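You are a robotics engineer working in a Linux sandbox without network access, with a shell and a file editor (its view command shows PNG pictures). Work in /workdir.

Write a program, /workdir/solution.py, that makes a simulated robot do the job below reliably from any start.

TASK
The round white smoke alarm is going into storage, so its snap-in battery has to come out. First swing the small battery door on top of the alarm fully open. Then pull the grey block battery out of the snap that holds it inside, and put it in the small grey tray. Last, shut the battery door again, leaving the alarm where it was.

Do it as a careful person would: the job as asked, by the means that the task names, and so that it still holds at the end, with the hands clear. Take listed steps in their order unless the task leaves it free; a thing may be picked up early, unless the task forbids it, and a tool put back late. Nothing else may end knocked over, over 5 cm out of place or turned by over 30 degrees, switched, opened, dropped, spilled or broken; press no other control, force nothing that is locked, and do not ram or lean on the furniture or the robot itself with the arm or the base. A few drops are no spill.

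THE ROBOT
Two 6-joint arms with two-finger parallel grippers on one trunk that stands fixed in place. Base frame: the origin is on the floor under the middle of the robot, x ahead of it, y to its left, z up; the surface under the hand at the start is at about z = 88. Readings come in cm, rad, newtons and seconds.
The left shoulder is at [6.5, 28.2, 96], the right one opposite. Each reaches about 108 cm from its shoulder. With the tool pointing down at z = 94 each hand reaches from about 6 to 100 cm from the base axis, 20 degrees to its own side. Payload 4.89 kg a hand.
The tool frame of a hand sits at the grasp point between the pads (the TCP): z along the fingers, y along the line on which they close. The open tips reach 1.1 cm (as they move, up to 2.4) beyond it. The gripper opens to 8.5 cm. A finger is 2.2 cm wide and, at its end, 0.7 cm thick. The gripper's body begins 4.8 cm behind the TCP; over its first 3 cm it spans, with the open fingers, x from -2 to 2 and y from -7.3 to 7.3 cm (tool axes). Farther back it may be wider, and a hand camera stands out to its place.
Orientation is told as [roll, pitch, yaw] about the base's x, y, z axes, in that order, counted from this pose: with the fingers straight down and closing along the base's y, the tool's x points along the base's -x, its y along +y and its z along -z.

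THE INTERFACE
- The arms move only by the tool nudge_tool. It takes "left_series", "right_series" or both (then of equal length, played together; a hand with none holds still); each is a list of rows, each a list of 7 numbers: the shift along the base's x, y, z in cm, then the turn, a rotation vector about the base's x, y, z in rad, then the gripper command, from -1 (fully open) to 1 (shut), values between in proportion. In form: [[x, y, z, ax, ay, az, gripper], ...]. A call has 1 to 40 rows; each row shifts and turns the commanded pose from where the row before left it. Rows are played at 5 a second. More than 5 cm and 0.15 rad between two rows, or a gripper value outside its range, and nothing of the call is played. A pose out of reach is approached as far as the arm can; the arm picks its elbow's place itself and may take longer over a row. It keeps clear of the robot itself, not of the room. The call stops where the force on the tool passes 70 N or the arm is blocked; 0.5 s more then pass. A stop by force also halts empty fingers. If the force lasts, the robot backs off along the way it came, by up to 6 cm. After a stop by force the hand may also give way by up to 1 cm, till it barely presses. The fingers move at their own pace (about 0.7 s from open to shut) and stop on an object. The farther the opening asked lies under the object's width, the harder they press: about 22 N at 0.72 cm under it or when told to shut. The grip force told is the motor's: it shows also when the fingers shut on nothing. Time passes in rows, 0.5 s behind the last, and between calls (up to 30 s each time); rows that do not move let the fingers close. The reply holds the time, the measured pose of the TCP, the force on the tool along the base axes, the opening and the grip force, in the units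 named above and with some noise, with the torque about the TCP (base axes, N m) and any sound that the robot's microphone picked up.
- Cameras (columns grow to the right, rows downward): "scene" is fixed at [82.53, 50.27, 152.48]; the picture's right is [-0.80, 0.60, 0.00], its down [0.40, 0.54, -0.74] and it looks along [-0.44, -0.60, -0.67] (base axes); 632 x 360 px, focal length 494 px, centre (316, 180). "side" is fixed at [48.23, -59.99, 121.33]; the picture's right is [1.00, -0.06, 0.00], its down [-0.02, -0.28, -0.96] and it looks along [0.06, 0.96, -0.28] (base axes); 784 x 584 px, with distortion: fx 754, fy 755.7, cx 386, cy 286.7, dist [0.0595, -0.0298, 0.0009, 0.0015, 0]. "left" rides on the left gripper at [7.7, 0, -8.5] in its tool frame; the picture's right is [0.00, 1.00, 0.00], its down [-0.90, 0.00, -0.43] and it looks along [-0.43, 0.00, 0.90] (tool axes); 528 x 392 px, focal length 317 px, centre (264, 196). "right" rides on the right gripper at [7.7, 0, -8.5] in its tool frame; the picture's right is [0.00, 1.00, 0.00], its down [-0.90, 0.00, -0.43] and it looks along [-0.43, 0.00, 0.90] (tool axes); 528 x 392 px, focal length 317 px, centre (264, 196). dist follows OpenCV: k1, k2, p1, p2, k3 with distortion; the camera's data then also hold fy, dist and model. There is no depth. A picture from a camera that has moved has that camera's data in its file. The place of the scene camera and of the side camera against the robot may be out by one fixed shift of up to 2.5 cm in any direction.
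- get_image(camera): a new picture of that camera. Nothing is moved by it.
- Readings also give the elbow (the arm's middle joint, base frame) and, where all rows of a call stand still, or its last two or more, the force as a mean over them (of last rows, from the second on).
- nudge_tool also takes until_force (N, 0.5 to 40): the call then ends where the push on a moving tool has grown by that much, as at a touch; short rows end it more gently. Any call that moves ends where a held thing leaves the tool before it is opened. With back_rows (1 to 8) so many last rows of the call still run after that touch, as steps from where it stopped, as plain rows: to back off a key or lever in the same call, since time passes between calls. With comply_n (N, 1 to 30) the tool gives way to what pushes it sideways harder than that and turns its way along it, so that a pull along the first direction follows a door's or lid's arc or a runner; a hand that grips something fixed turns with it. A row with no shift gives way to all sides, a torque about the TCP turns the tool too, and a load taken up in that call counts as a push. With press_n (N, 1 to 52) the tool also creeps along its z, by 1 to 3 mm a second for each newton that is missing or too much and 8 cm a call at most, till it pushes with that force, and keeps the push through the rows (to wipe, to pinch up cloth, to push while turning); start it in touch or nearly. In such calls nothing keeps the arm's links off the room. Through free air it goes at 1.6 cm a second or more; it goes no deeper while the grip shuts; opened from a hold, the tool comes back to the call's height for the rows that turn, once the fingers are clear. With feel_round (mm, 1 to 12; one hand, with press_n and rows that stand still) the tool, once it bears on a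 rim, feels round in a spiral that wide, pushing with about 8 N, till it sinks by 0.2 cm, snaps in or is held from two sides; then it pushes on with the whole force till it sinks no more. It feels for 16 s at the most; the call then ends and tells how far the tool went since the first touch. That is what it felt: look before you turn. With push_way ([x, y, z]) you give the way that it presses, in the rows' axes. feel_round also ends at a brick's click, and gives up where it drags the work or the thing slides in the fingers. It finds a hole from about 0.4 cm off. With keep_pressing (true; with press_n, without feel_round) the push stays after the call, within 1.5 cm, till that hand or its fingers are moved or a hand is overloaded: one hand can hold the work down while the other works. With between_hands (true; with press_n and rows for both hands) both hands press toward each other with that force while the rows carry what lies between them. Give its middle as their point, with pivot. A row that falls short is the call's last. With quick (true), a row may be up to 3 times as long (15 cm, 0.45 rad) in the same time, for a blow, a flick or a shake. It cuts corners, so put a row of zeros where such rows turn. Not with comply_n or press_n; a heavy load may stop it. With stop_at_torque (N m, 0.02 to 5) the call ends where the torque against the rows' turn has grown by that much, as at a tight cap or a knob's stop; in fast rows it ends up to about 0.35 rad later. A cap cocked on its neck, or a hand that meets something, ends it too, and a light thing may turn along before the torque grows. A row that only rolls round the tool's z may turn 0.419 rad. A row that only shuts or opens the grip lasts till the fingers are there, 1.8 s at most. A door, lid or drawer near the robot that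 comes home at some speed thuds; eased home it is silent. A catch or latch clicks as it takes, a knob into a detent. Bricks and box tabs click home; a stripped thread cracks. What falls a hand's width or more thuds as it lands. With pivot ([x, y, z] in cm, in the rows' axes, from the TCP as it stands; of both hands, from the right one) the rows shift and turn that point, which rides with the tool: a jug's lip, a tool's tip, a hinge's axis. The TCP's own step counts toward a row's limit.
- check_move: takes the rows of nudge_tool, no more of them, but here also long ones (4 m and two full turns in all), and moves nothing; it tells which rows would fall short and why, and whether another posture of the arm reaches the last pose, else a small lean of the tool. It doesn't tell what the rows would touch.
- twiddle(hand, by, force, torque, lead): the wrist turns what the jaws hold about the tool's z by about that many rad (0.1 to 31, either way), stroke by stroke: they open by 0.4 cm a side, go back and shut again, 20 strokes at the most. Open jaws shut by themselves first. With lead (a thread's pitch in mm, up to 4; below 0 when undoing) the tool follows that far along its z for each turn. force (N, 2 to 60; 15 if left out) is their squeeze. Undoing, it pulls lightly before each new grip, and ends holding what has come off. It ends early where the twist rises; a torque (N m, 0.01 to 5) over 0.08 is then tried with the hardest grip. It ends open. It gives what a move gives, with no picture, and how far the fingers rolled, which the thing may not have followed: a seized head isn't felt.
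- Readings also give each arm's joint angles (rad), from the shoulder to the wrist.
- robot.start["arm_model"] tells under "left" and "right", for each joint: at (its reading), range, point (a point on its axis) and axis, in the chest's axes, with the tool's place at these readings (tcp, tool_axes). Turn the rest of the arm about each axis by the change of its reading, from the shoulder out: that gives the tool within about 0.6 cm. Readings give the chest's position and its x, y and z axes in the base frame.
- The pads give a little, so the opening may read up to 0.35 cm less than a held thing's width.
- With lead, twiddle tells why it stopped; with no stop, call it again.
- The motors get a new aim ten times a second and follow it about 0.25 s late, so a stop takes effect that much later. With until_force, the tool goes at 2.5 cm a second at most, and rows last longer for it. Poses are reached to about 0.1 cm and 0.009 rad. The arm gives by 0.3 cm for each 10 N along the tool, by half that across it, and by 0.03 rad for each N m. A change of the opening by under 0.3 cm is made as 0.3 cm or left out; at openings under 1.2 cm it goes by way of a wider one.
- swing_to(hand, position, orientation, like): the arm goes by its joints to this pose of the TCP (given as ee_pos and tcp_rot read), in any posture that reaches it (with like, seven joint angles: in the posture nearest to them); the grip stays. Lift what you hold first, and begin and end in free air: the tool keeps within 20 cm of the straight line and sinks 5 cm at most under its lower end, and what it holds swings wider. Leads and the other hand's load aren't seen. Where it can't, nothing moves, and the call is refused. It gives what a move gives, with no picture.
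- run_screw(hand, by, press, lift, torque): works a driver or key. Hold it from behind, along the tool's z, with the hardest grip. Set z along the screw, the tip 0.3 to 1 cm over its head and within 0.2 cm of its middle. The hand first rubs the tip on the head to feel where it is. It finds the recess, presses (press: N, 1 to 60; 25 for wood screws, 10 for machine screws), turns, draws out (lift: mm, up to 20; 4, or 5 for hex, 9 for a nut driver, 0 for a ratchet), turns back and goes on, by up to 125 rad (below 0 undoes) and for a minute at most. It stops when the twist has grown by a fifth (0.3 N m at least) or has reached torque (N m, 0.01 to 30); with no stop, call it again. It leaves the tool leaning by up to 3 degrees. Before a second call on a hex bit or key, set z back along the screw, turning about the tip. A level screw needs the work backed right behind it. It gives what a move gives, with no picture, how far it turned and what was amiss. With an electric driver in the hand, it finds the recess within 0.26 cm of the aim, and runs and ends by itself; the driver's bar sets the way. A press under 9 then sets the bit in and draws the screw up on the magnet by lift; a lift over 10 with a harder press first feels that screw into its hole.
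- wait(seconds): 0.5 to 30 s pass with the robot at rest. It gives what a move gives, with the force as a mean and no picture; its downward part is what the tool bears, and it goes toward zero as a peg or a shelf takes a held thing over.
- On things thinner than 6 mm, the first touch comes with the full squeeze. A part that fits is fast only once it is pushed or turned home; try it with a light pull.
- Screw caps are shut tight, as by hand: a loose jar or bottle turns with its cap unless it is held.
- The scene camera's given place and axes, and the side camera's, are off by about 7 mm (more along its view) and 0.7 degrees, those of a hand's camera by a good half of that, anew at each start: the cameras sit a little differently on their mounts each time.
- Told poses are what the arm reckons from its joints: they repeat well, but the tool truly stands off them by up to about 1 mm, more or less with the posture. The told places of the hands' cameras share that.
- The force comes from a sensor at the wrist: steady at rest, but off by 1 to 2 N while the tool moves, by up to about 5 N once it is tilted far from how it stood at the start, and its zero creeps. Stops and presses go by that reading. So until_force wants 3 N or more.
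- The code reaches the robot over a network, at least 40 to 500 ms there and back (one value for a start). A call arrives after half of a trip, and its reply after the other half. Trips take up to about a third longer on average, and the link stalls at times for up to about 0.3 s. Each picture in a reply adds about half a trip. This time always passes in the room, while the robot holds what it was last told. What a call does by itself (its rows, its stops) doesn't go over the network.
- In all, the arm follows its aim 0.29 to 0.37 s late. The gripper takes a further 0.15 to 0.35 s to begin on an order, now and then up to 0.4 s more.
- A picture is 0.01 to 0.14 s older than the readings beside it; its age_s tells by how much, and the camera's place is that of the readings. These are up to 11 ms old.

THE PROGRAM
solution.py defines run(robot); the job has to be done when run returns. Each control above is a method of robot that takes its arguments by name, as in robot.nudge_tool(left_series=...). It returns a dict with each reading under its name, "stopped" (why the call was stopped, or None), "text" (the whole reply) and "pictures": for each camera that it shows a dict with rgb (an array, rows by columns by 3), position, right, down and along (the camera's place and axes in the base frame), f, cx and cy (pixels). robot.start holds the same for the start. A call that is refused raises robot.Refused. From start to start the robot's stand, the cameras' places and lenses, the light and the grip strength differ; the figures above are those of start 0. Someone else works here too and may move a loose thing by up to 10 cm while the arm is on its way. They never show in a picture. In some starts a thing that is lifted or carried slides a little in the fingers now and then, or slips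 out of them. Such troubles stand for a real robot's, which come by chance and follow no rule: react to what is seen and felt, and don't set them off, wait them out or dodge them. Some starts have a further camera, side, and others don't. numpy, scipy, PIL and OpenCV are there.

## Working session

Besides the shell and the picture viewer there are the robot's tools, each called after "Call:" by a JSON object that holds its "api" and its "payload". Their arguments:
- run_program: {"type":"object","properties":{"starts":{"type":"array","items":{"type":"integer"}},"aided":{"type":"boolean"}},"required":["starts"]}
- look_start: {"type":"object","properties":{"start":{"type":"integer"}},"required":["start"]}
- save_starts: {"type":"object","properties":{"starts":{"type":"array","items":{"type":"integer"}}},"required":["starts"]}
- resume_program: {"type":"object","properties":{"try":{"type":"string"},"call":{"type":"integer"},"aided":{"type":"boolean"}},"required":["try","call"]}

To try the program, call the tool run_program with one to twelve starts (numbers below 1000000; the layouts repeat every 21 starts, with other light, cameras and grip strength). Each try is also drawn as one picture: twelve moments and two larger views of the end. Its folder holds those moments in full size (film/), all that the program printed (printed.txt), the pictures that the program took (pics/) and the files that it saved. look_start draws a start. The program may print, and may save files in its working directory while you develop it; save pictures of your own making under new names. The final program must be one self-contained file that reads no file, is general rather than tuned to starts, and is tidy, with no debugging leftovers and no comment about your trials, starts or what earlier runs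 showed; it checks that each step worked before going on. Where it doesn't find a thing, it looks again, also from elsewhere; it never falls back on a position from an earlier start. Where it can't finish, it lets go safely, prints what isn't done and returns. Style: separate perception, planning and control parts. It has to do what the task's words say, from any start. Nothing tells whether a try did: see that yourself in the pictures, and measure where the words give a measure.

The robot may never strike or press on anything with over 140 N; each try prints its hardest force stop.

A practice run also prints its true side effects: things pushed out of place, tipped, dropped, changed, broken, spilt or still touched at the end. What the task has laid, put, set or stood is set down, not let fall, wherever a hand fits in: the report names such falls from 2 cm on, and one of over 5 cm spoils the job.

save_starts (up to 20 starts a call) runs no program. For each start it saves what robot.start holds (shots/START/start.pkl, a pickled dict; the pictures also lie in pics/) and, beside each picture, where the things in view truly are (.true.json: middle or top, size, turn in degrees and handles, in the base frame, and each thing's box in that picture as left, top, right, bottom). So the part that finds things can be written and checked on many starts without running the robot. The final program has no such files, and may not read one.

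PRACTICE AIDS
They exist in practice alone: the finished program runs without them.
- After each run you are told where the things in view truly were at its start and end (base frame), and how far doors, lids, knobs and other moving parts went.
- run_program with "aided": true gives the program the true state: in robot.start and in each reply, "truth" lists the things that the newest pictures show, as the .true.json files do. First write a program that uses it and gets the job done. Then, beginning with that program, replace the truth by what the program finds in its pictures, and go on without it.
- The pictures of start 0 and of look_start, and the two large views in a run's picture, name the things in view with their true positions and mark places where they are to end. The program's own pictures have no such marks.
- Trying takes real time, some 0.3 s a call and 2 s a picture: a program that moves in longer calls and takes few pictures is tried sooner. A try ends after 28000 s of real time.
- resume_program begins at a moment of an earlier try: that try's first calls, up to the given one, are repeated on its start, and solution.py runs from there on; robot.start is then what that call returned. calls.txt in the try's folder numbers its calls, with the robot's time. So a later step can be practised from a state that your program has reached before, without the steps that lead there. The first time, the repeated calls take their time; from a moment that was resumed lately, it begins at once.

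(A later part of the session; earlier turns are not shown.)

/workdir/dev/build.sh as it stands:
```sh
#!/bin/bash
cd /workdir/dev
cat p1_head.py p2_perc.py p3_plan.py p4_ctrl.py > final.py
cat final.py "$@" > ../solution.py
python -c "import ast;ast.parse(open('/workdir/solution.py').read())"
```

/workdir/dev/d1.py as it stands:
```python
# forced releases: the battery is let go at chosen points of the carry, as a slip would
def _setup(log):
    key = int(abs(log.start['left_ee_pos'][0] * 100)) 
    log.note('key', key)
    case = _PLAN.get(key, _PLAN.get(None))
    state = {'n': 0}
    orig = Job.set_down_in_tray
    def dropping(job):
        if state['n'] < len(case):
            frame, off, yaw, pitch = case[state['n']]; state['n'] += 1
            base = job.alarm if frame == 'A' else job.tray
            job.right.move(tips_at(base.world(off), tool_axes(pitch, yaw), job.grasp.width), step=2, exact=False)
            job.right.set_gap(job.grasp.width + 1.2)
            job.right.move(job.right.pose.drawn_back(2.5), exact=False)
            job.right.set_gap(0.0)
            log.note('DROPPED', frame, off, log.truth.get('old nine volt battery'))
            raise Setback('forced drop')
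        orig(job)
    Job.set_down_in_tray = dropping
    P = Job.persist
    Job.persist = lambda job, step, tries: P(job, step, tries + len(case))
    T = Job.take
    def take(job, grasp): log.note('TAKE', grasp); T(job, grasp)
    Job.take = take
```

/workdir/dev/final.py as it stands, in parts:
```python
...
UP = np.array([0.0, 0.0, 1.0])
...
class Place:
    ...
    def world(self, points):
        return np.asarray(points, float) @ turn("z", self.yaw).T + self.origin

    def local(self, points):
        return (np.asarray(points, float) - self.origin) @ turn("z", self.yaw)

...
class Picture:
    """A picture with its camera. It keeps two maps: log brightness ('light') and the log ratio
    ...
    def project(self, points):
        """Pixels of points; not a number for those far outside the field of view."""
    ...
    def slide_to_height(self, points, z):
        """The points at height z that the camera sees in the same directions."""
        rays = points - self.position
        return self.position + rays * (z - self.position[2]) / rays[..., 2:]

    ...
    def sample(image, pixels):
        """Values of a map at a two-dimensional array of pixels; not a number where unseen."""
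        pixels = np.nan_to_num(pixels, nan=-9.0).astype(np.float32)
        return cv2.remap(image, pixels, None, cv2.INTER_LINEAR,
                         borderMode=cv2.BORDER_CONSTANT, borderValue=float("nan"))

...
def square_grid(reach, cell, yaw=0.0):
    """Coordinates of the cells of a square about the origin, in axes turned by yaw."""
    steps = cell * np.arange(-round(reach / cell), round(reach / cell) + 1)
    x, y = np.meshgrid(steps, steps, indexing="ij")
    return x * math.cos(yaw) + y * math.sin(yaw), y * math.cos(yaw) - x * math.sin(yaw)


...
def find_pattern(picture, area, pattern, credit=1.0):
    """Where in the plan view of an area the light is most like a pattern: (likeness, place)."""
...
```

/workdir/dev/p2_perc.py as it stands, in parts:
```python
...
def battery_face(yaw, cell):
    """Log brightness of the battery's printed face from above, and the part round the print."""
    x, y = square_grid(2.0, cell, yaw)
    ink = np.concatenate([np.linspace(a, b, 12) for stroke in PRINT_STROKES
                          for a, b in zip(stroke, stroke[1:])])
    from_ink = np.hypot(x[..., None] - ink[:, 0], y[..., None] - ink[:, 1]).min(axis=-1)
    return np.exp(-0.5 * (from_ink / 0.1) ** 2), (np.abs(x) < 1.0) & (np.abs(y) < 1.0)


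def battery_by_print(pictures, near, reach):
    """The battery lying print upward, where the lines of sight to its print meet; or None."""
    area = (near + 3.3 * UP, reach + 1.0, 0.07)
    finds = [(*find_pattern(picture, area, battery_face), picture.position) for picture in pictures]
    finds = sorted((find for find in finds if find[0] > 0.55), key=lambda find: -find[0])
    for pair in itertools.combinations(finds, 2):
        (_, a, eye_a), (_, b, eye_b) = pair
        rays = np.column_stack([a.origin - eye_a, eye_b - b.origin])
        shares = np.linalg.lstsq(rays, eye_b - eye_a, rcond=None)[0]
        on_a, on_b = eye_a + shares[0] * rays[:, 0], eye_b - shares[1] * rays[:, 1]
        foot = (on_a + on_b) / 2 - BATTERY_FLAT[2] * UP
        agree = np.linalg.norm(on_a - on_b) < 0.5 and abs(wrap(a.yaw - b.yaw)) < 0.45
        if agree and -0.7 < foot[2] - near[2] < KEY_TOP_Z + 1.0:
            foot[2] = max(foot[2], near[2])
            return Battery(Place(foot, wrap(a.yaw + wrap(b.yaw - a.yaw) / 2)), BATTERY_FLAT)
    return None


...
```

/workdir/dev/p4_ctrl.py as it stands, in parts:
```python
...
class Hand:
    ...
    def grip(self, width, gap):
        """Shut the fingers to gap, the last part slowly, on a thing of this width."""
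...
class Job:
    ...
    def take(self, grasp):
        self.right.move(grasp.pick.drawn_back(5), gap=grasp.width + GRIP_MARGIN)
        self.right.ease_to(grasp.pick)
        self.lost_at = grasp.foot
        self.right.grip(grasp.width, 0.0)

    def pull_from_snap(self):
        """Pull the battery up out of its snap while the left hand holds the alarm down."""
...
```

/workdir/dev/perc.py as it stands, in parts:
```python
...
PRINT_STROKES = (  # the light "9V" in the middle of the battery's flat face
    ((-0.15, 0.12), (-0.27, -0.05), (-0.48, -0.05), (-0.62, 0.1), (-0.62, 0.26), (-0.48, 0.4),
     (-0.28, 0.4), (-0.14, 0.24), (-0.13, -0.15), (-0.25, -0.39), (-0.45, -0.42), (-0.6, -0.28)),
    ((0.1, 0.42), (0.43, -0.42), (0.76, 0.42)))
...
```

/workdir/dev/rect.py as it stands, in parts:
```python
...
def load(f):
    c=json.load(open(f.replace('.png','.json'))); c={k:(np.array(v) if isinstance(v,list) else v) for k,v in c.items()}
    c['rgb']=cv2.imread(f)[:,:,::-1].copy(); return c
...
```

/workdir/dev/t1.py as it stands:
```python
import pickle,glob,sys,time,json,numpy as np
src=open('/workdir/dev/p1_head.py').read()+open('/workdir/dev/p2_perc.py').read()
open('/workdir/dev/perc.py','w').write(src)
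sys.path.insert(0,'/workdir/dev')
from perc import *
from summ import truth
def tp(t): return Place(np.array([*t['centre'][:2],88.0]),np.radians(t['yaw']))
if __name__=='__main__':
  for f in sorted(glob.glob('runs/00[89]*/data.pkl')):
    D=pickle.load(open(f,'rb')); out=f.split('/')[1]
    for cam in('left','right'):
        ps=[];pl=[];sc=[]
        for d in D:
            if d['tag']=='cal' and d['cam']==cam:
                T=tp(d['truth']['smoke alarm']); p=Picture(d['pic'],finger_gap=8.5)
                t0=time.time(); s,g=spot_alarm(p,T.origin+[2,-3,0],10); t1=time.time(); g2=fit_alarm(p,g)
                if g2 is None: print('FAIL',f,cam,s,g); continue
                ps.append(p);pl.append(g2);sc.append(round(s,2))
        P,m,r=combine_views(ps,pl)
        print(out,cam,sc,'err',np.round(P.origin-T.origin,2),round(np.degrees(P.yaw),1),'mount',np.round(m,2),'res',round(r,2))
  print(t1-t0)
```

```bash
cd /workdir && f(){ grep -v "spot_alarm\|fit_alarm\|PIC\|spot_tray\| left p" $1 | sed -e 's/np.float64//g; s/ gf=[0-9.]*//; s/the commanded pose.*//' | cut -c1-240; }; f runs/016_start15/log.txt | awk '/DROPPED/{n++} n==2' | grep -A6 "DROPPED\|TAKE" | head -26;  f runs/016_start15/log.txt | awk '/DROPPED/{n++} n==4' | grep  "DROPPED\|battery_by"
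```

```text
DROPPED A [-1.5, -2, 5.9] {'name': 'old nine volt battery', 'centre': [71.7, 6.1, 92.6], 'size': [2.6, 4.6, 1.7], 'yaw': 2.0, 'tilt': 14, 'foot_top_z': [91.2, 94.0]}
120 t=250.2 right p=[70.28, 4.81, 98.53] r=[-0.002, -0.302, 0.204] F=[0.3, -0.6, -0.6] gap=0.0 door=120.0 A=[73.2, 7.2, 90.5] 0.0 0 B=[71.7, 6.1, 92.6] 2.0 14  
121 t=252.2 right p=[69.11, 4.61, 102.34] r=[-0.002, -0.302, 0.204] F=[0.2, -0.1, -0.3] gap=0.0 door=120.0 A=[73.2, 7.2, 90.5] 0.0 0 B=[71.7, 6.1, 92.6] 2.0 14  
122 t=256.0 right p=[48.02, -22.03, 120.04] r=[0.0, 0.004, 0.0] F=[-1.2, 0.3, -0.2] gap=8.51 door=120.0 A=[73.2, 7.2, 90.5] 0.0 0 B=[71.7, 6.1, 92.6] 2.0 14  
123 t=259.0 right p=[67.53, -11.01, 107.41] r=[-0.002, 0.299, 0.0] F=[-0.5, 0.5, 0.8] gap=8.51 door=120.0 A=[73.2, 7.2, 90.5] 0.0 0 B=[71.7, 6.1, 92.6] 2.0 14  
    battery_by_outline 0.57 B(P([ 61.9  -14.39  88.46],81.9),(1.7, 2.6, 4.6))
125 t=262.4 right p=[71.85, 7.18, 104.74] r=[0.003, 0.101, -0.005] F=[0.1, -0.4, 0.8] gap=8.51 door=120.0 A=[73.2, 7.2, 90.5] 0.0 0 B=[71.7, 6.1, 92.6] 2.0 14  
--
TAKE Grasp(foot=array([71.64850376,  6.32039646, 91.94067313]), tip_height=0.7, pitch=0.0, yaw=(0.0), width=4.6)
141 t=293.1 right p=[71.64, 6.31, 99.87] r=[0.002, 0.002, 0.0] F=[0.1, -0.5, 0.8] gap=6.24 door=120.0 A=[73.2, 7.2, 90.5] 0.0 0 B=[71.7, 6.1, 92.6] 2.0 14  
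142 t=296.5 right p=[71.62, 6.29, 94.79] r=[0.002, 0.002, 0.0] F=[-0.1, -0.3, 0.9] gap=6.24 door=120.0 A=[73.2, 7.2, 90.5] 0.0 0 B=[71.7, 6.1, 92.6] 2.0 14  
143 t=298.1 right p=[71.62, 6.29, 94.8] r=[0.002, 0.002, 0.0] F=[0.0, -0.1, 0.8] gap=4.93 door=120.0 A=[73.2, 7.2, 90.5] 0.0 0 B=[71.7, 6.3, 92.6] 1.0 13  
144 t=299.9 right p=[71.64, 6.36, 95.32] r=[0.005, -0.003, 0.002] F=[-0.8, -0.5, 1.2] gap=0.0 door=120.0 A=[73.2, 7.7, 90.5] -1.0 0 B=[72.0, 8.4, 92.0] 7.0 0  stopped in row 1 (right hand): the held thing left the tool; 
146 t=303.5 right p=[71.7, 6.29, 101.91] r=[0.005, -0.003, 0.002] F=[-0.4, -0.2, -0.5] gap=0.0 door=120.0 A=[73.2, 7.7, 90.5] -1.0 0 B=[72.0, 8.4, 92.0] 7.0 0  
147 t=307.5 right p=[48.02, -21.96, 119.94] r=[0.005, -0.002, 0.002] F=[0.1, 0.1, 0.4] gap=8.51 door=120.0 A=[73.2, 7.7, 90.5] -1.0 0 B=[72.0, 8.4, 92.0] 7.0 0  
--
TAKE Grasp(foot=array([71.95087452,  8.36400689, 91.41669343]), tip_height=1.0, pitch=0.0, yaw=(0.13962634015954656), width=4.6)
167 t=345.0 right p=[71.91, 8.4, 99.58] r=[0.003, -0.004, 0.143] F=[0.3, -0.2, 0.8] gap=6.24 door=120.0 A=[73.2, 7.7, 90.5] -1.0 0 B=[72.0, 8.4, 92.0] 7.0 0  
168 t=348.2 right p=[71.94, 8.4, 94.6] r=[0.003, -0.004, 0.143] F=[-0.1, -0.1, 0.9] gap=6.24 door=120.0 A=[73.2, 7.7, 90.5] -1.0 0 B=[72.0, 8.4, 92.0] 7.0 0  
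169 t=349.8 right p=[71.94, 8.4, 94.61] r=[-0.002, 0.003, 0.144] F=[0.3, 0.0, 0.7] gap=4.93 door=120.0 A=[73.2, 7.7, 90.5] -1.0 0 B=[72.0, 8.4, 92.0] 7.0 0  
170 t=352.3 right p=[71.94, 8.39, 94.63] r=[-0.004, 0.002, 0.144] F=[0.2, 0.4, 3.3] gap=4.61 door=120.0 A=[73.2, 7.7, 90.5] -1.0 0 B=[72.0, 8.5, 92.1] 8.0 0  
171 t=354.1 right p=[71.97, 8.33, 96.4] r=[0.002, -0.004, 0.134] F=[0.0, 0.2, -0.3] gap=4.61 door=120.0 A=[73.2, 7.7, 90.5] -1.0 0 B=[72.0, 8.4, 93.8] 7.0 1  
172 t=356.3 right p=[69.97, 0.85, 96.3] r=[0.002, 0.0, 0.698] F=[-0.6, 0.4, -0.1] gap=4.61 door=120.0 A=[73.2, 7.7, 90.5] -1.0 0 B=[70.0, 1.0, 93.7] 40.0 0  
DROPPED T [0, 4.0, 5.9] {'name': 'old nine volt battery', 'centre': [67.8, -8.9, 89.7], 'size': [2.6, 4.6, 1.7], 'yaw': -21.0, 'tilt': 90, 'foot_top_z': [88.4, 91.0]}
    battery_by_outline 0.92 B(P([67.84 -8.84 88.46],-78.3),(1.7, 4.6, 2.6))
```

```bash
cd /workdir/dev && cat > t11.py <<'E'
from t8 import *
from multiprocessing import Pool
import re
def job(a):
    f,p=a
    B=p['truth'].get('old nine volt battery'); A=tp(p['truth']['smoke alarm'])
    P=Picture(p['pic'],finger_gap=8.5); dist=P.position[2]-88
    near=np.array([*A.origin[:2],88.1])+[-1,-4,0]
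    area=(near+3.3*UP,13,0.07)
    s,pl=find_pattern(P,area,battery_face)
    top=np.array(B['centre'])+[0,0,.85]; e=np.linalg.norm(P.slide_to_height(pl.origin,top[2])-top)
    x,y=square_grid(1.0,0.07); lv=np.nanmedian(P.sample(P.light,P.project(pl.world(np.stack([x,y,0*x],-1)))))
    v=P.sample(P.light,P.project(pl.world(np.stack([x,y,0*x],-1)))); 
    return f.split('/')[-2],p['n'],round(dist),round(s,2),e<0.6,B['tilt'],np.round(A.local(pl.origin)[:2],1),round(float(np.nanpercentile(v,95)-lv),2)
if __name__=='__main__':
    cv2.setNumThreads(1)
    J=[(f,p) for f in sorted(glob.glob('/workdir/runs/016*/pics.pkl')) for p in pickle.load(open(f,'rb')) if p['cam']=='right' and p['n']>80 and (p['gap'] or 8.5)>8.2 and p['pic']['along'][2]<-0.9 and p['pic']['along'][2]>-0.96]
    R=Pool(8).map(job,J)
    tr=[r for r in R if r[4]]; fp=[r for r in R if not r[4]]
    print('true',len(tr),sorted((r[3],r[2],r[5],r[7]) for r in tr)[:14])
    print('false',len(fp)); [print(*r) for r in sorted(fp,key=lambda r:-r[3])[:12]]
E
nproc; time python t11.py
```

```text
2
true 64 [(0.68, 22, 0, 0.49), (0.7, 22, 0, 0.47), (0.71, 22, 0, 0.56), (0.72, 27, 0, 0.48), (0.74, 27, 0, 0.47), (0.74, 27, 0, 0.54), (0.78, 22, 0, 0.63), (0.78, 26, 0, 0.63), (0.79, 22, 0, 0.59), (0.79, 27, 0, 0.37), (0.81, 22, 0, 0.6), (0.81, 22, 0, 0.63), (0.81, 22, 0, 0.65), (0.82, 26, 0, 0.6)]
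false 57
016_start15 161 25 0.85 False 0 [-0.7 -0.4] 0.44
016_start15 134 26 0.84 False 14 [-0.9  0.3] 0.5
016_start15 128 27 0.82 False 14 [-0.7  0.6] 0.45
016_start15 155 27 0.82 False 0 [-0.7 -0.4] 0.41
016_start13 151 26 0.67 False 0 [-12.7  -9.7] 0.65
016_start14 157 26 0.63 False 180 [3.9 3.6] 0.32
016_start14 195 26 0.63 False 180 [4.  3.6] 0.3
016_start14 197 27 0.63 False 180 [3.6 3.9] 0.36
016_start14 203 38 0.63 False 180 [3.5 4. ] 0.35
016_start14 207 38 0.63 False 180 [4.1 3.8] 0.24
016_start14 159 27 0.62 False 180 [3.4 3.7] 0.33
016_start14 201 27 0.62 False 180 [3.9 3.7] 0.29
real	1m13.425s
user	2m12.347s
sys	0m12.190s
```

```bash
cd /workdir/dev && cat > t12.py <<'E'
from t8 import *
import perc, functools
from multiprocessing import Pool
@functools.lru_cache(None)
def face(yaw,cell,mx,my,sig):
    x, y = square_grid(2.2, cell, yaw)
    ink = np.concatenate([np.linspace(a, b, 12) for stroke in PRINT_STROKES for a, b in zip(stroke, stroke[1:])])
    d = np.hypot(x[..., None] - ink[:, 0], y[..., None] - ink[:, 1]).min(axis=-1)
    return np.exp(-0.5 * (d / sig) ** 2), (np.abs(x) < mx) & (np.abs(y) < my)
V=[(1,1,.1,.07),(0.9,1.6,.1,.07),(0.9,1.6,.08,.05),(0.9,0.8,.08,.05)]
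def job(a):
    f,p=a
    B=p['truth'].get('old nine volt battery'); A=tp(p['truth']['smoke alarm'])
    P=Picture(p['pic'],finger_gap=8.5); out=[]
    up=B['tilt']<40
    near=np.array([*A.origin[:2],88.1])+[0,-1,0]
    for mx,my,sig,cell in V:
        if up: area=(np.array(B['centre'])+[0,0,.85],1.5,cell); area=(area[0],3.0,cell)
        else: area=(near+3.3*UP,9,cell)
        out.append(find_pattern(P,area,lambda yaw,cell:face(yaw,cell,mx,my,sig))[0])
    return up,f.split('/')[-2],p['n'],round(P.position[2]-88),out
if __name__=='__main__':
    cv2.setNumThreads(1)
    J=[(f,p) for f in sorted(glob.glob('/workdir/runs/016*/pics.pkl')) for p in pickle.load(open(f,'rb')) if p['cam']=='right' and p['n']>80 and (p['gap'] or 8.5)>8.2 and p['pic']['along'][2]<-0.9 and p['pic']['along'][2]>-0.96]
    R=Pool(2).map(job,J)
    for k,v in enumerate(V):
        t=sorted(r[4][k] for r in R if r[0]); f=sorted(r[4][k] for r in R if not r[0])
        print(v,'true',np.round(t[:9],2),round(np.median(t),2),'false',np.round(f[-5:],2))
    print(sorted([(round(r[4][0],2),)+r[1:4] for r in R if r[0]])[:8])
E
time python t12.py
```

```text
(1, 1, 0.1, 0.07) true [0.46 0.71 0.74 0.77 0.77 0.77 0.77 0.78 0.79] 0.85 false [0.63 0.63 0.63 0.63 0.63]
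(0.9, 1.6, 0.1, 0.07) true [0.46 0.62 0.7  0.7  0.71 0.71 0.71 0.73 0.73] 0.83 false [0.61 0.62 0.62 0.63 0.63]
(0.9, 1.6, 0.08, 0.05) true [0.37 0.66 0.7  0.71 0.72 0.73 0.73 0.73 0.74] 0.81 false [0.44 0.45 0.45 0.47 0.47]
(0.9, 0.8, 0.08, 0.05) true [0.45 0.75 0.76 0.78 0.78 0.8  0.8  0.8  0.81] 0.86 false [0.48 0.49 0.51 0.52 0.52]
[(0.46, '016_start14', 298, 26), (0.71, '016_start13', 151, 26), (0.74, '016_start14', 91, 27), (0.77, '016_start14', 93, 27), (0.77, '016_start14', 134, 25), (0.77, '016_start14', 310, 22), (0.77, '016_start15', 128, 27), (0.78, '016_start15', 134, 26)]
real	1m29.270s
user	2m54.843s
sys	0m0.734s
```

```bash
cd /workdir/dev && python - <<'E'
s=open('p2_perc.py').read()
s=s.replace("x, y = square_grid(2.0, cell, yaw)\n    ink","x, y = square_grid(1.5, cell, yaw)\n    ink")
s=s.replace("np.exp(-0.5 * (from_ink / 0.1) ** 2), (np.abs(x) < 1.0) & (np.abs(y) < 1.0)","np.exp(-0.5 * (from_ink / 0.08) ** 2), (np.abs(x) < 0.9) & (np.abs(y) < 0.8)")
s=s.replace("reach + 1.0, 0.07)","reach + 1.0, 0.05)").replace("if find[0] > 0.55)","if find[0] > 0.63)")
open('p2_perc.py','w').write(s)
s=open('p4_ctrl.py').read()
s=s.replace('''        self.lost_at = grasp.foot
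        self.right.grip(grasp.width, 0.0)
''','''        self.right.grip(grasp.width, 0.0)
        self.lost_at = grasp.foot
''')
open('p4_ctrl.py','w').write(s)
E
cat > plan1.py <<'E'
_PLAN = {5149: [('A',[1.6,0,5.2],0,-0.45),('A',[-0.6,0,5.9],0,-0.45),('A',[-2.5,-5.0,5.9],0.5,-0.1),('T',[0,5.3,5.9],1.57,0.45)],
         5049: [('A',[-2.0,-4.2,5.9],0.4,-0.2),('A',[-3.0,-6.6,5.9],0.7,0.0),('T',[0,7.5,5.9],1.4,0.3),('T',[0,4.9,5.9],1.57,0.1)],
         4731: [('A',[0.9,0,5.5],0,-0.45),('A',[-1.3,-2.7,5.9],0.3,-0.3),('A',[-3.4,-8,5.9],0.9,0.1),('T',[0,4.4,5.9],1.57,-0.2)]}
E
./build.sh logwrap.py plan1.py d1.py
```

```text
(no output)
```

Call:
{"api": "run_program", "payload": {"starts": [14,16,17], "aided": true}}

```text
start 14: the program ran to its end; ended at 541 s after 255 calls; force stops 0; side effects: none; picture: runs/017_start14/film.png
truly, at the start (base frame, cm): smoke alarm battery door middle [69.9, 7.0, 92.8], turned to -0.0 degrees (shut 0.0, open 120.0); smoke alarm middle [68.0, 7.0, 90.5], turned 0.0 degrees; old nine volt battery middle [70.4, 7.0, 92.1], turned 0.0 degrees; screw tray middle [62.0, -11.0, 89.5], turned 0.0 degrees; voltage tester power key middle [72.5, 25.7, 91.1], slid to -0.0 (shut 0.0, open 0.4); smoke alarm test key middle [66.8, 3.6, 91.6], slid to -0.0 (shut 0.0, open 0.4); vise jaw middle [49.5, 52.0, 97.0], slid to 0.0 (shut 0.0, open 6.6); voltage tester middle [75.7, 26.3, 89.3], turned -80.0 degrees; vise handle middle [38.5, 52.0, 97.9], turned to 0.0 degrees (shut 0.0, open 2970.0); laser measure clear key middle [73.3, 39.7, 91.3], slid to -0.0 (shut 0.0, open 0.4); laser measure measure key middle [75.6, 39.2, 91.3], slid to -0.0 (shut 0.0, open 0.4); laser measure middle [77.0, 39.0, 89.4], turned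 -100.0 degrees; driver clutch middle [81.5, -35.0, 111.9], turned to 120.0 degrees (shut 0.0, open 120.0); driver direction switch middle [81.8, -30.7, 104.9], slid to 0.0 (shut 0.0, open 0.8); cross head screwdriver middle [68.0, -38.0, 89.4], turned 3.0 degrees; cordless driver middle [81.9, -32.8, 101.7], turned 170.0 degrees
truly, at the end (base frame, cm): smoke alarm battery door middle [70.0, 7.0, 92.8], turned to -0.0 degrees (shut 0.0, open 120.0); smoke alarm middle [68.1, 7.0, 90.5], turned 1.0 degrees; old nine volt battery middle [62.0, -10.8, 89.2], turned 90.0 degrees; screw tray middle [62.0, -11.1, 89.5], turned 0.0 degrees; vise jaw middle [49.5, 52.0, 97.0], slid to 0.0 (shut 0.0, open 6.6); vise handle middle [38.5, 52.0, 97.9], turned to 0.0 degrees (shut 0.0, open 2970.0); driver clutch middle [81.5, -35.0, 111.9], turned to 120.0 degrees (shut 0.0, open 120.0); voltage tester power key middle [72.5, 25.7, 91.1], slid to -0.0 (shut 0.0, open 0.4); laser measure clear key middle [73.3, 39.7, 91.3], slid to -0.0 (shut 0.0, open 0.4); driver direction switch middle [81.8, -30.7, 104.9], slid to 0.0 (shut 0.0, open 0.8); cross head screwdriver middle [68.0, -38.0, 89.4], turned 3.0 degrees; cordless driver middle [81.9, -32.8, 101.7], turned 170.0 degrees; laser measure measure key middle [75.6, 39.2, 91.3], slid to -0.0 (shut 0.0, open 0.4); voltage tester middle [75.7, 26.3, 89.3], turned -80.0 degrees; laser measure middle [77.0, 39.0, 89.4], turned -100.0 degrees; smoke alarm test key middle [66.9, 3.6, 91.6], slid to -0.0 (shut 0.0, open 0.4)
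truly, parts that move: smoke alarm battery door turns from 0 (shut) to 120 (open) degrees: -0 at the start, -0 to 120 on the way, -0 at the end; voltage tester power key slides from 0 (shut) to 4 (open) mm: -0 at the start, -0 to -0 on the way, -0 at the end; smoke alarm test key slides from 0 (shut) to 4 (open) mm: -0 at the start, -0 to -0 on the way, -0 at the end; vise jaw slides from 0 (shut) to 66 (open) mm: 0 at the start, 0 to 0 on the way, 0 at the end; vise handle turns from 0 (shut) to 2970 (open) degrees: 0 at the start, 0 to 0 on the way, 0 at the end; laser measure clear key slides from 0 (shut) to 4 (open) mm: -0 at the start, -0 to -0 on the way, -0 at the end; laser measure measure key slides from 0 (shut) to 4 (open) mm: -0 at the start, -0 to -0 on the way, -0 at the end; driver clutch turns from 0 (shut) to 120 (open) degrees: 120 at the start, 120 to 120 on the way, 120 at the end
Setback: forced drop.
Setback: forced drop.
Setback: forced drop.
Setback: forced drop.
Done: the battery is in the tray and the door is shut.

start 16: the program ran to its end; ended at 531 s after 246 calls; force stops 0; side effects: none; picture: runs/017_start16/film.png
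truly, at the start (base frame, cm): smoke alarm battery door middle [69.9, 7.0, 92.8], turned to -0.0 degrees (shut 0.0, open 120.0); smoke alarm middle [68.0, 7.0, 90.5], turned 0.0 degrees; screw tray middle [62.0, -11.0, 89.5], turned 0.0 degrees; cordless driver middle [81.9, -32.8, 101.7], turned 170.0 degrees; driver trigger middle [81.8, -33.2, 103.1], slid to -0.0 (shut 0.0, open 0.8); cross head screwdriver middle [68.0, -38.0, 89.4], turned 3.0 degrees; voltage tester power key middle [72.5, 25.7, 91.1], slid to -0.0 (shut 0.0, open 0.4); vise jaw middle [49.5, 52.0, 97.0], slid to 0.0 (shut 0.0, open 6.6); voltage tester middle [75.7, 26.3, 89.3], turned -80.0 degrees; vise handle middle [38.5, 52.0, 97.9], turned to 0.0 degrees (shut 0.0, open 2970.0); smoke alarm test key middle [66.8, 3.6, 91.6], slid to -0.0 (shut 0.0, open 0.4); laser measure clear key middle [73.3, 39.7, 91.3], slid to -0.0 (shut 0.0, open 0.4); laser measure measure key middle [75.6, 39.2, 91.3], slid to -0.0 (shut 0.0, open 0.4); battery pack middle [82.0, -32.0, 90.3], turned 170.0 degrees; laser measure middle [77.0, 39.0, 89.4], turned -100.0 degrees; stud finder power key middle [90.2, -13.8, 91.5], slid to -0.0 (shut 0.0, open 0.4)
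truly, at the end (base frame, cm): smoke alarm battery door middle [69.9, 6.8, 92.8], turned to -0.0 degrees (shut 0.0, open 120.0); smoke alarm middle [68.0, 6.8, 90.5], turned 0.0 degrees; old nine volt battery middle [61.9, -11.0, 89.2], turned 90.0 degrees; screw tray middle [62.0, -11.2, 89.5], turned 0.0 degrees; vise jaw middle [49.5, 52.0, 97.0], slid to 0.0 (shut 0.0, open 6.6); vise handle middle [38.5, 52.0, 97.9], turned to 0.0 degrees (shut 0.0, open 2970.0); voltage tester power key middle [72.5, 25.7, 91.1], slid to -0.0 (shut 0.0, open 0.4); laser measure clear key middle [73.3, 39.7, 91.3], slid to -0.0 (shut 0.0, open 0.4); cross head screwdriver middle [68.0, -38.0, 89.4], turned 3.0 degrees; cordless driver middle [81.9, -32.8, 101.7], turned 170.0 degrees; laser measure measure key middle [75.6, 39.2, 91.3], slid to -0.0 (shut 0.0, open 0.4); voltage tester middle [75.7, 26.3, 89.3], turned -80.0 degrees; laser measure middle [77.0, 39.0, 89.4], turned -100.0 degrees; smoke alarm test key middle [66.8, 3.4, 91.6], slid to -0.0 (shut 0.0, open 0.4)
truly, parts that move: smoke alarm battery door turns from 0 (shut) to 120 (open) degrees: -0 at the start, -0 to 120 on the way, -0 at the end; driver trigger slides from 0 (shut) to 8 (open) mm: -0 at the start, -0 to -0 on the way, -0 at the end; voltage tester power key slides from 0 (shut) to 4 (open) mm: -0 at the start, -0 to -0 on the way, -0 at the end; vise jaw slides from 0 (shut) to 66 (open) mm: 0 at the start, 0 to 0 on the way, 0 at the end; vise handle turns from 0 (shut) to 2970 (open) degrees: 0 at the start, 0 to 0 on the way, 0 at the end; smoke alarm test key slides from 0 (shut) to 4 (open) mm: -0 at the start, -0 to -0 on the way, -0 at the end; laser measure clear key slides from 0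 (shut) to 4 (open) mm: -0 at the start, -0 to -0 on the way, -0 at the end; laser measure measure key slides from 0 (shut) to 4 (open) mm: -0 at the start, -0 to -0 on the way, -0 at the end
Setback: forced drop.
Setback: forced drop.
Setback: forced drop.
Setback: forced drop.
Done: the battery is in the tray and the door is shut.

start 17: the program ran to its end; ended at 477 s after 246 calls; force stops 0; side effects: none; picture: runs/017_start17/film.png
truly, at the start (base frame, cm): smoke alarm battery door middle [69.9, 7.0, 92.8], turned to -0.0 degrees (shut 0.0, open 120.0); smoke alarm middle [68.0, 7.0, 90.5], turned 0.0 degrees; old nine volt battery middle [70.4, 7.0, 92.1], turned 0.0 degrees; screw tray middle [62.0, -11.0, 89.5], turned 0.0 degrees; vise jaw middle [49.5, 52.0, 97.0], slid to 0.0 (shut 0.0, open 6.6); vise handle middle [38.5, 52.0, 97.9], turned to 0.0 degrees (shut 0.0, open 2970.0); voltage tester power key middle [72.5, 25.7, 91.1], slid to -0.0 (shut 0.0, open 0.4); laser measure clear key middle [73.3, 39.7, 91.3], slid to -0.0 (shut 0.0, open 0.4); cordless driver middle [81.9, -32.8, 101.7], turned 170.0 degrees; cross head screwdriver middle [68.0, -38.0, 89.4], turned 3.0 degrees; voltage tester middle [75.7, 26.3, 89.3], turned -80.0 degrees; laser measure measure key middle [75.6, 39.2, 91.3], slid to -0.0 (shut 0.0, open 0.4); smoke alarm test key middle [66.8, 3.6, 91.6], slid to -0.0 (shut 0.0, open 0.4); laser measure middle [77.0, 39.0, 89.4], turned -100.0 degrees; battery pack middle [82.0, -32.0, 90.3], turned 170.0 degrees; pack a release key middle [81.1, -37.4, 90.7], slid to -0.0 (shut 0.0, open 0.4)
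truly, at the end (base frame, cm): smoke alarm battery door middle [70.1, 7.2, 92.8], turned to -0.0 degrees (shut 0.0, open 120.0); smoke alarm middle [68.2, 7.2, 90.5], turned -1.0 degrees; old nine volt battery middle [61.9, -10.7, 89.2], turned 89.0 degrees; screw tray middle [62.0, -11.0, 89.5], turned 0.0 degrees; vise jaw middle [49.5, 52.0, 97.0], slid to 0.0 (shut 0.0, open 6.6); vise handle middle [38.5, 52.0, 97.9], turned to 0.0 degrees (shut 0.0, open 2970.0); voltage tester power key middle [72.5, 25.7, 91.1], slid to -0.0 (shut 0.0, open 0.4); laser measure clear key middle [73.3, 39.7, 91.3], slid to -0.0 (shut 0.0, open 0.4); cross head screwdriver middle [68.0, -38.0, 89.4], turned 3.0 degrees; cordless driver middle [81.9, -32.8, 101.7], turned 170.0 degrees; laser measure measure key middle [75.6, 39.2, 91.3], slid to -0.0 (shut 0.0, open 0.4); voltage tester middle [75.7, 26.3, 89.3], turned -80.0 degrees; laser measure middle [77.0, 39.0, 89.4], turned -100.0 degrees; smoke alarm test key middle [67.0, 3.8, 91.6], slid to -0.0 (shut 0.0, open 0.4)
truly, parts that move: smoke alarm battery door turns from 0 (shut) to 120 (open) degrees: -0 at the start, -0 to 120 on the way, -0 at the end; vise jaw slides from 0 (shut) to 66 (open) mm: 0 at the start, 0 to 0 on the way, 0 at the end; vise handle turns from 0 (shut) to 2970 (open) degrees: 0 at the start, 0 to 0 on the way, 0 at the end; voltage tester power key slides from 0 (shut) to 4 (open) mm: -0 at the start, -0 to -0 on the way, -0 at the end; laser measure clear key slides from 0 (shut) to 4 (open) mm: -0 at the start, -0 to -0 on the way, -0 at the end; laser measure measure key slides from 0 (shut) to 4 (open) mm: -0 at the start, -0 to -0 on the way, -0 at the end; smoke alarm test key slides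 from 0 (shut) to 4 (open) mm: -0 at the start, -0 to -0 on the way, -0 at the end; pack a release key slides from 0 (shut) to 4 (open) mm: -0 at the start, -0 to -0 on the way, -0 at the end
Setback: forced drop.
Setback: forced drop.
Setback: forced drop.
Setback: forced drop.
Done: the battery is in the tray and the door is shut.
```

```bash
cd /workdir/dev && ./build.sh logwrap.py && tail -5 ../solution.py
```

```text
def _setup(log): pass
def run(robot):
    log = _Log(robot); _trace(log); _setup(log)
    try: _run(log)
    finally: _pk.dump(log.pics, open('pics.pkl', 'wb'))
```

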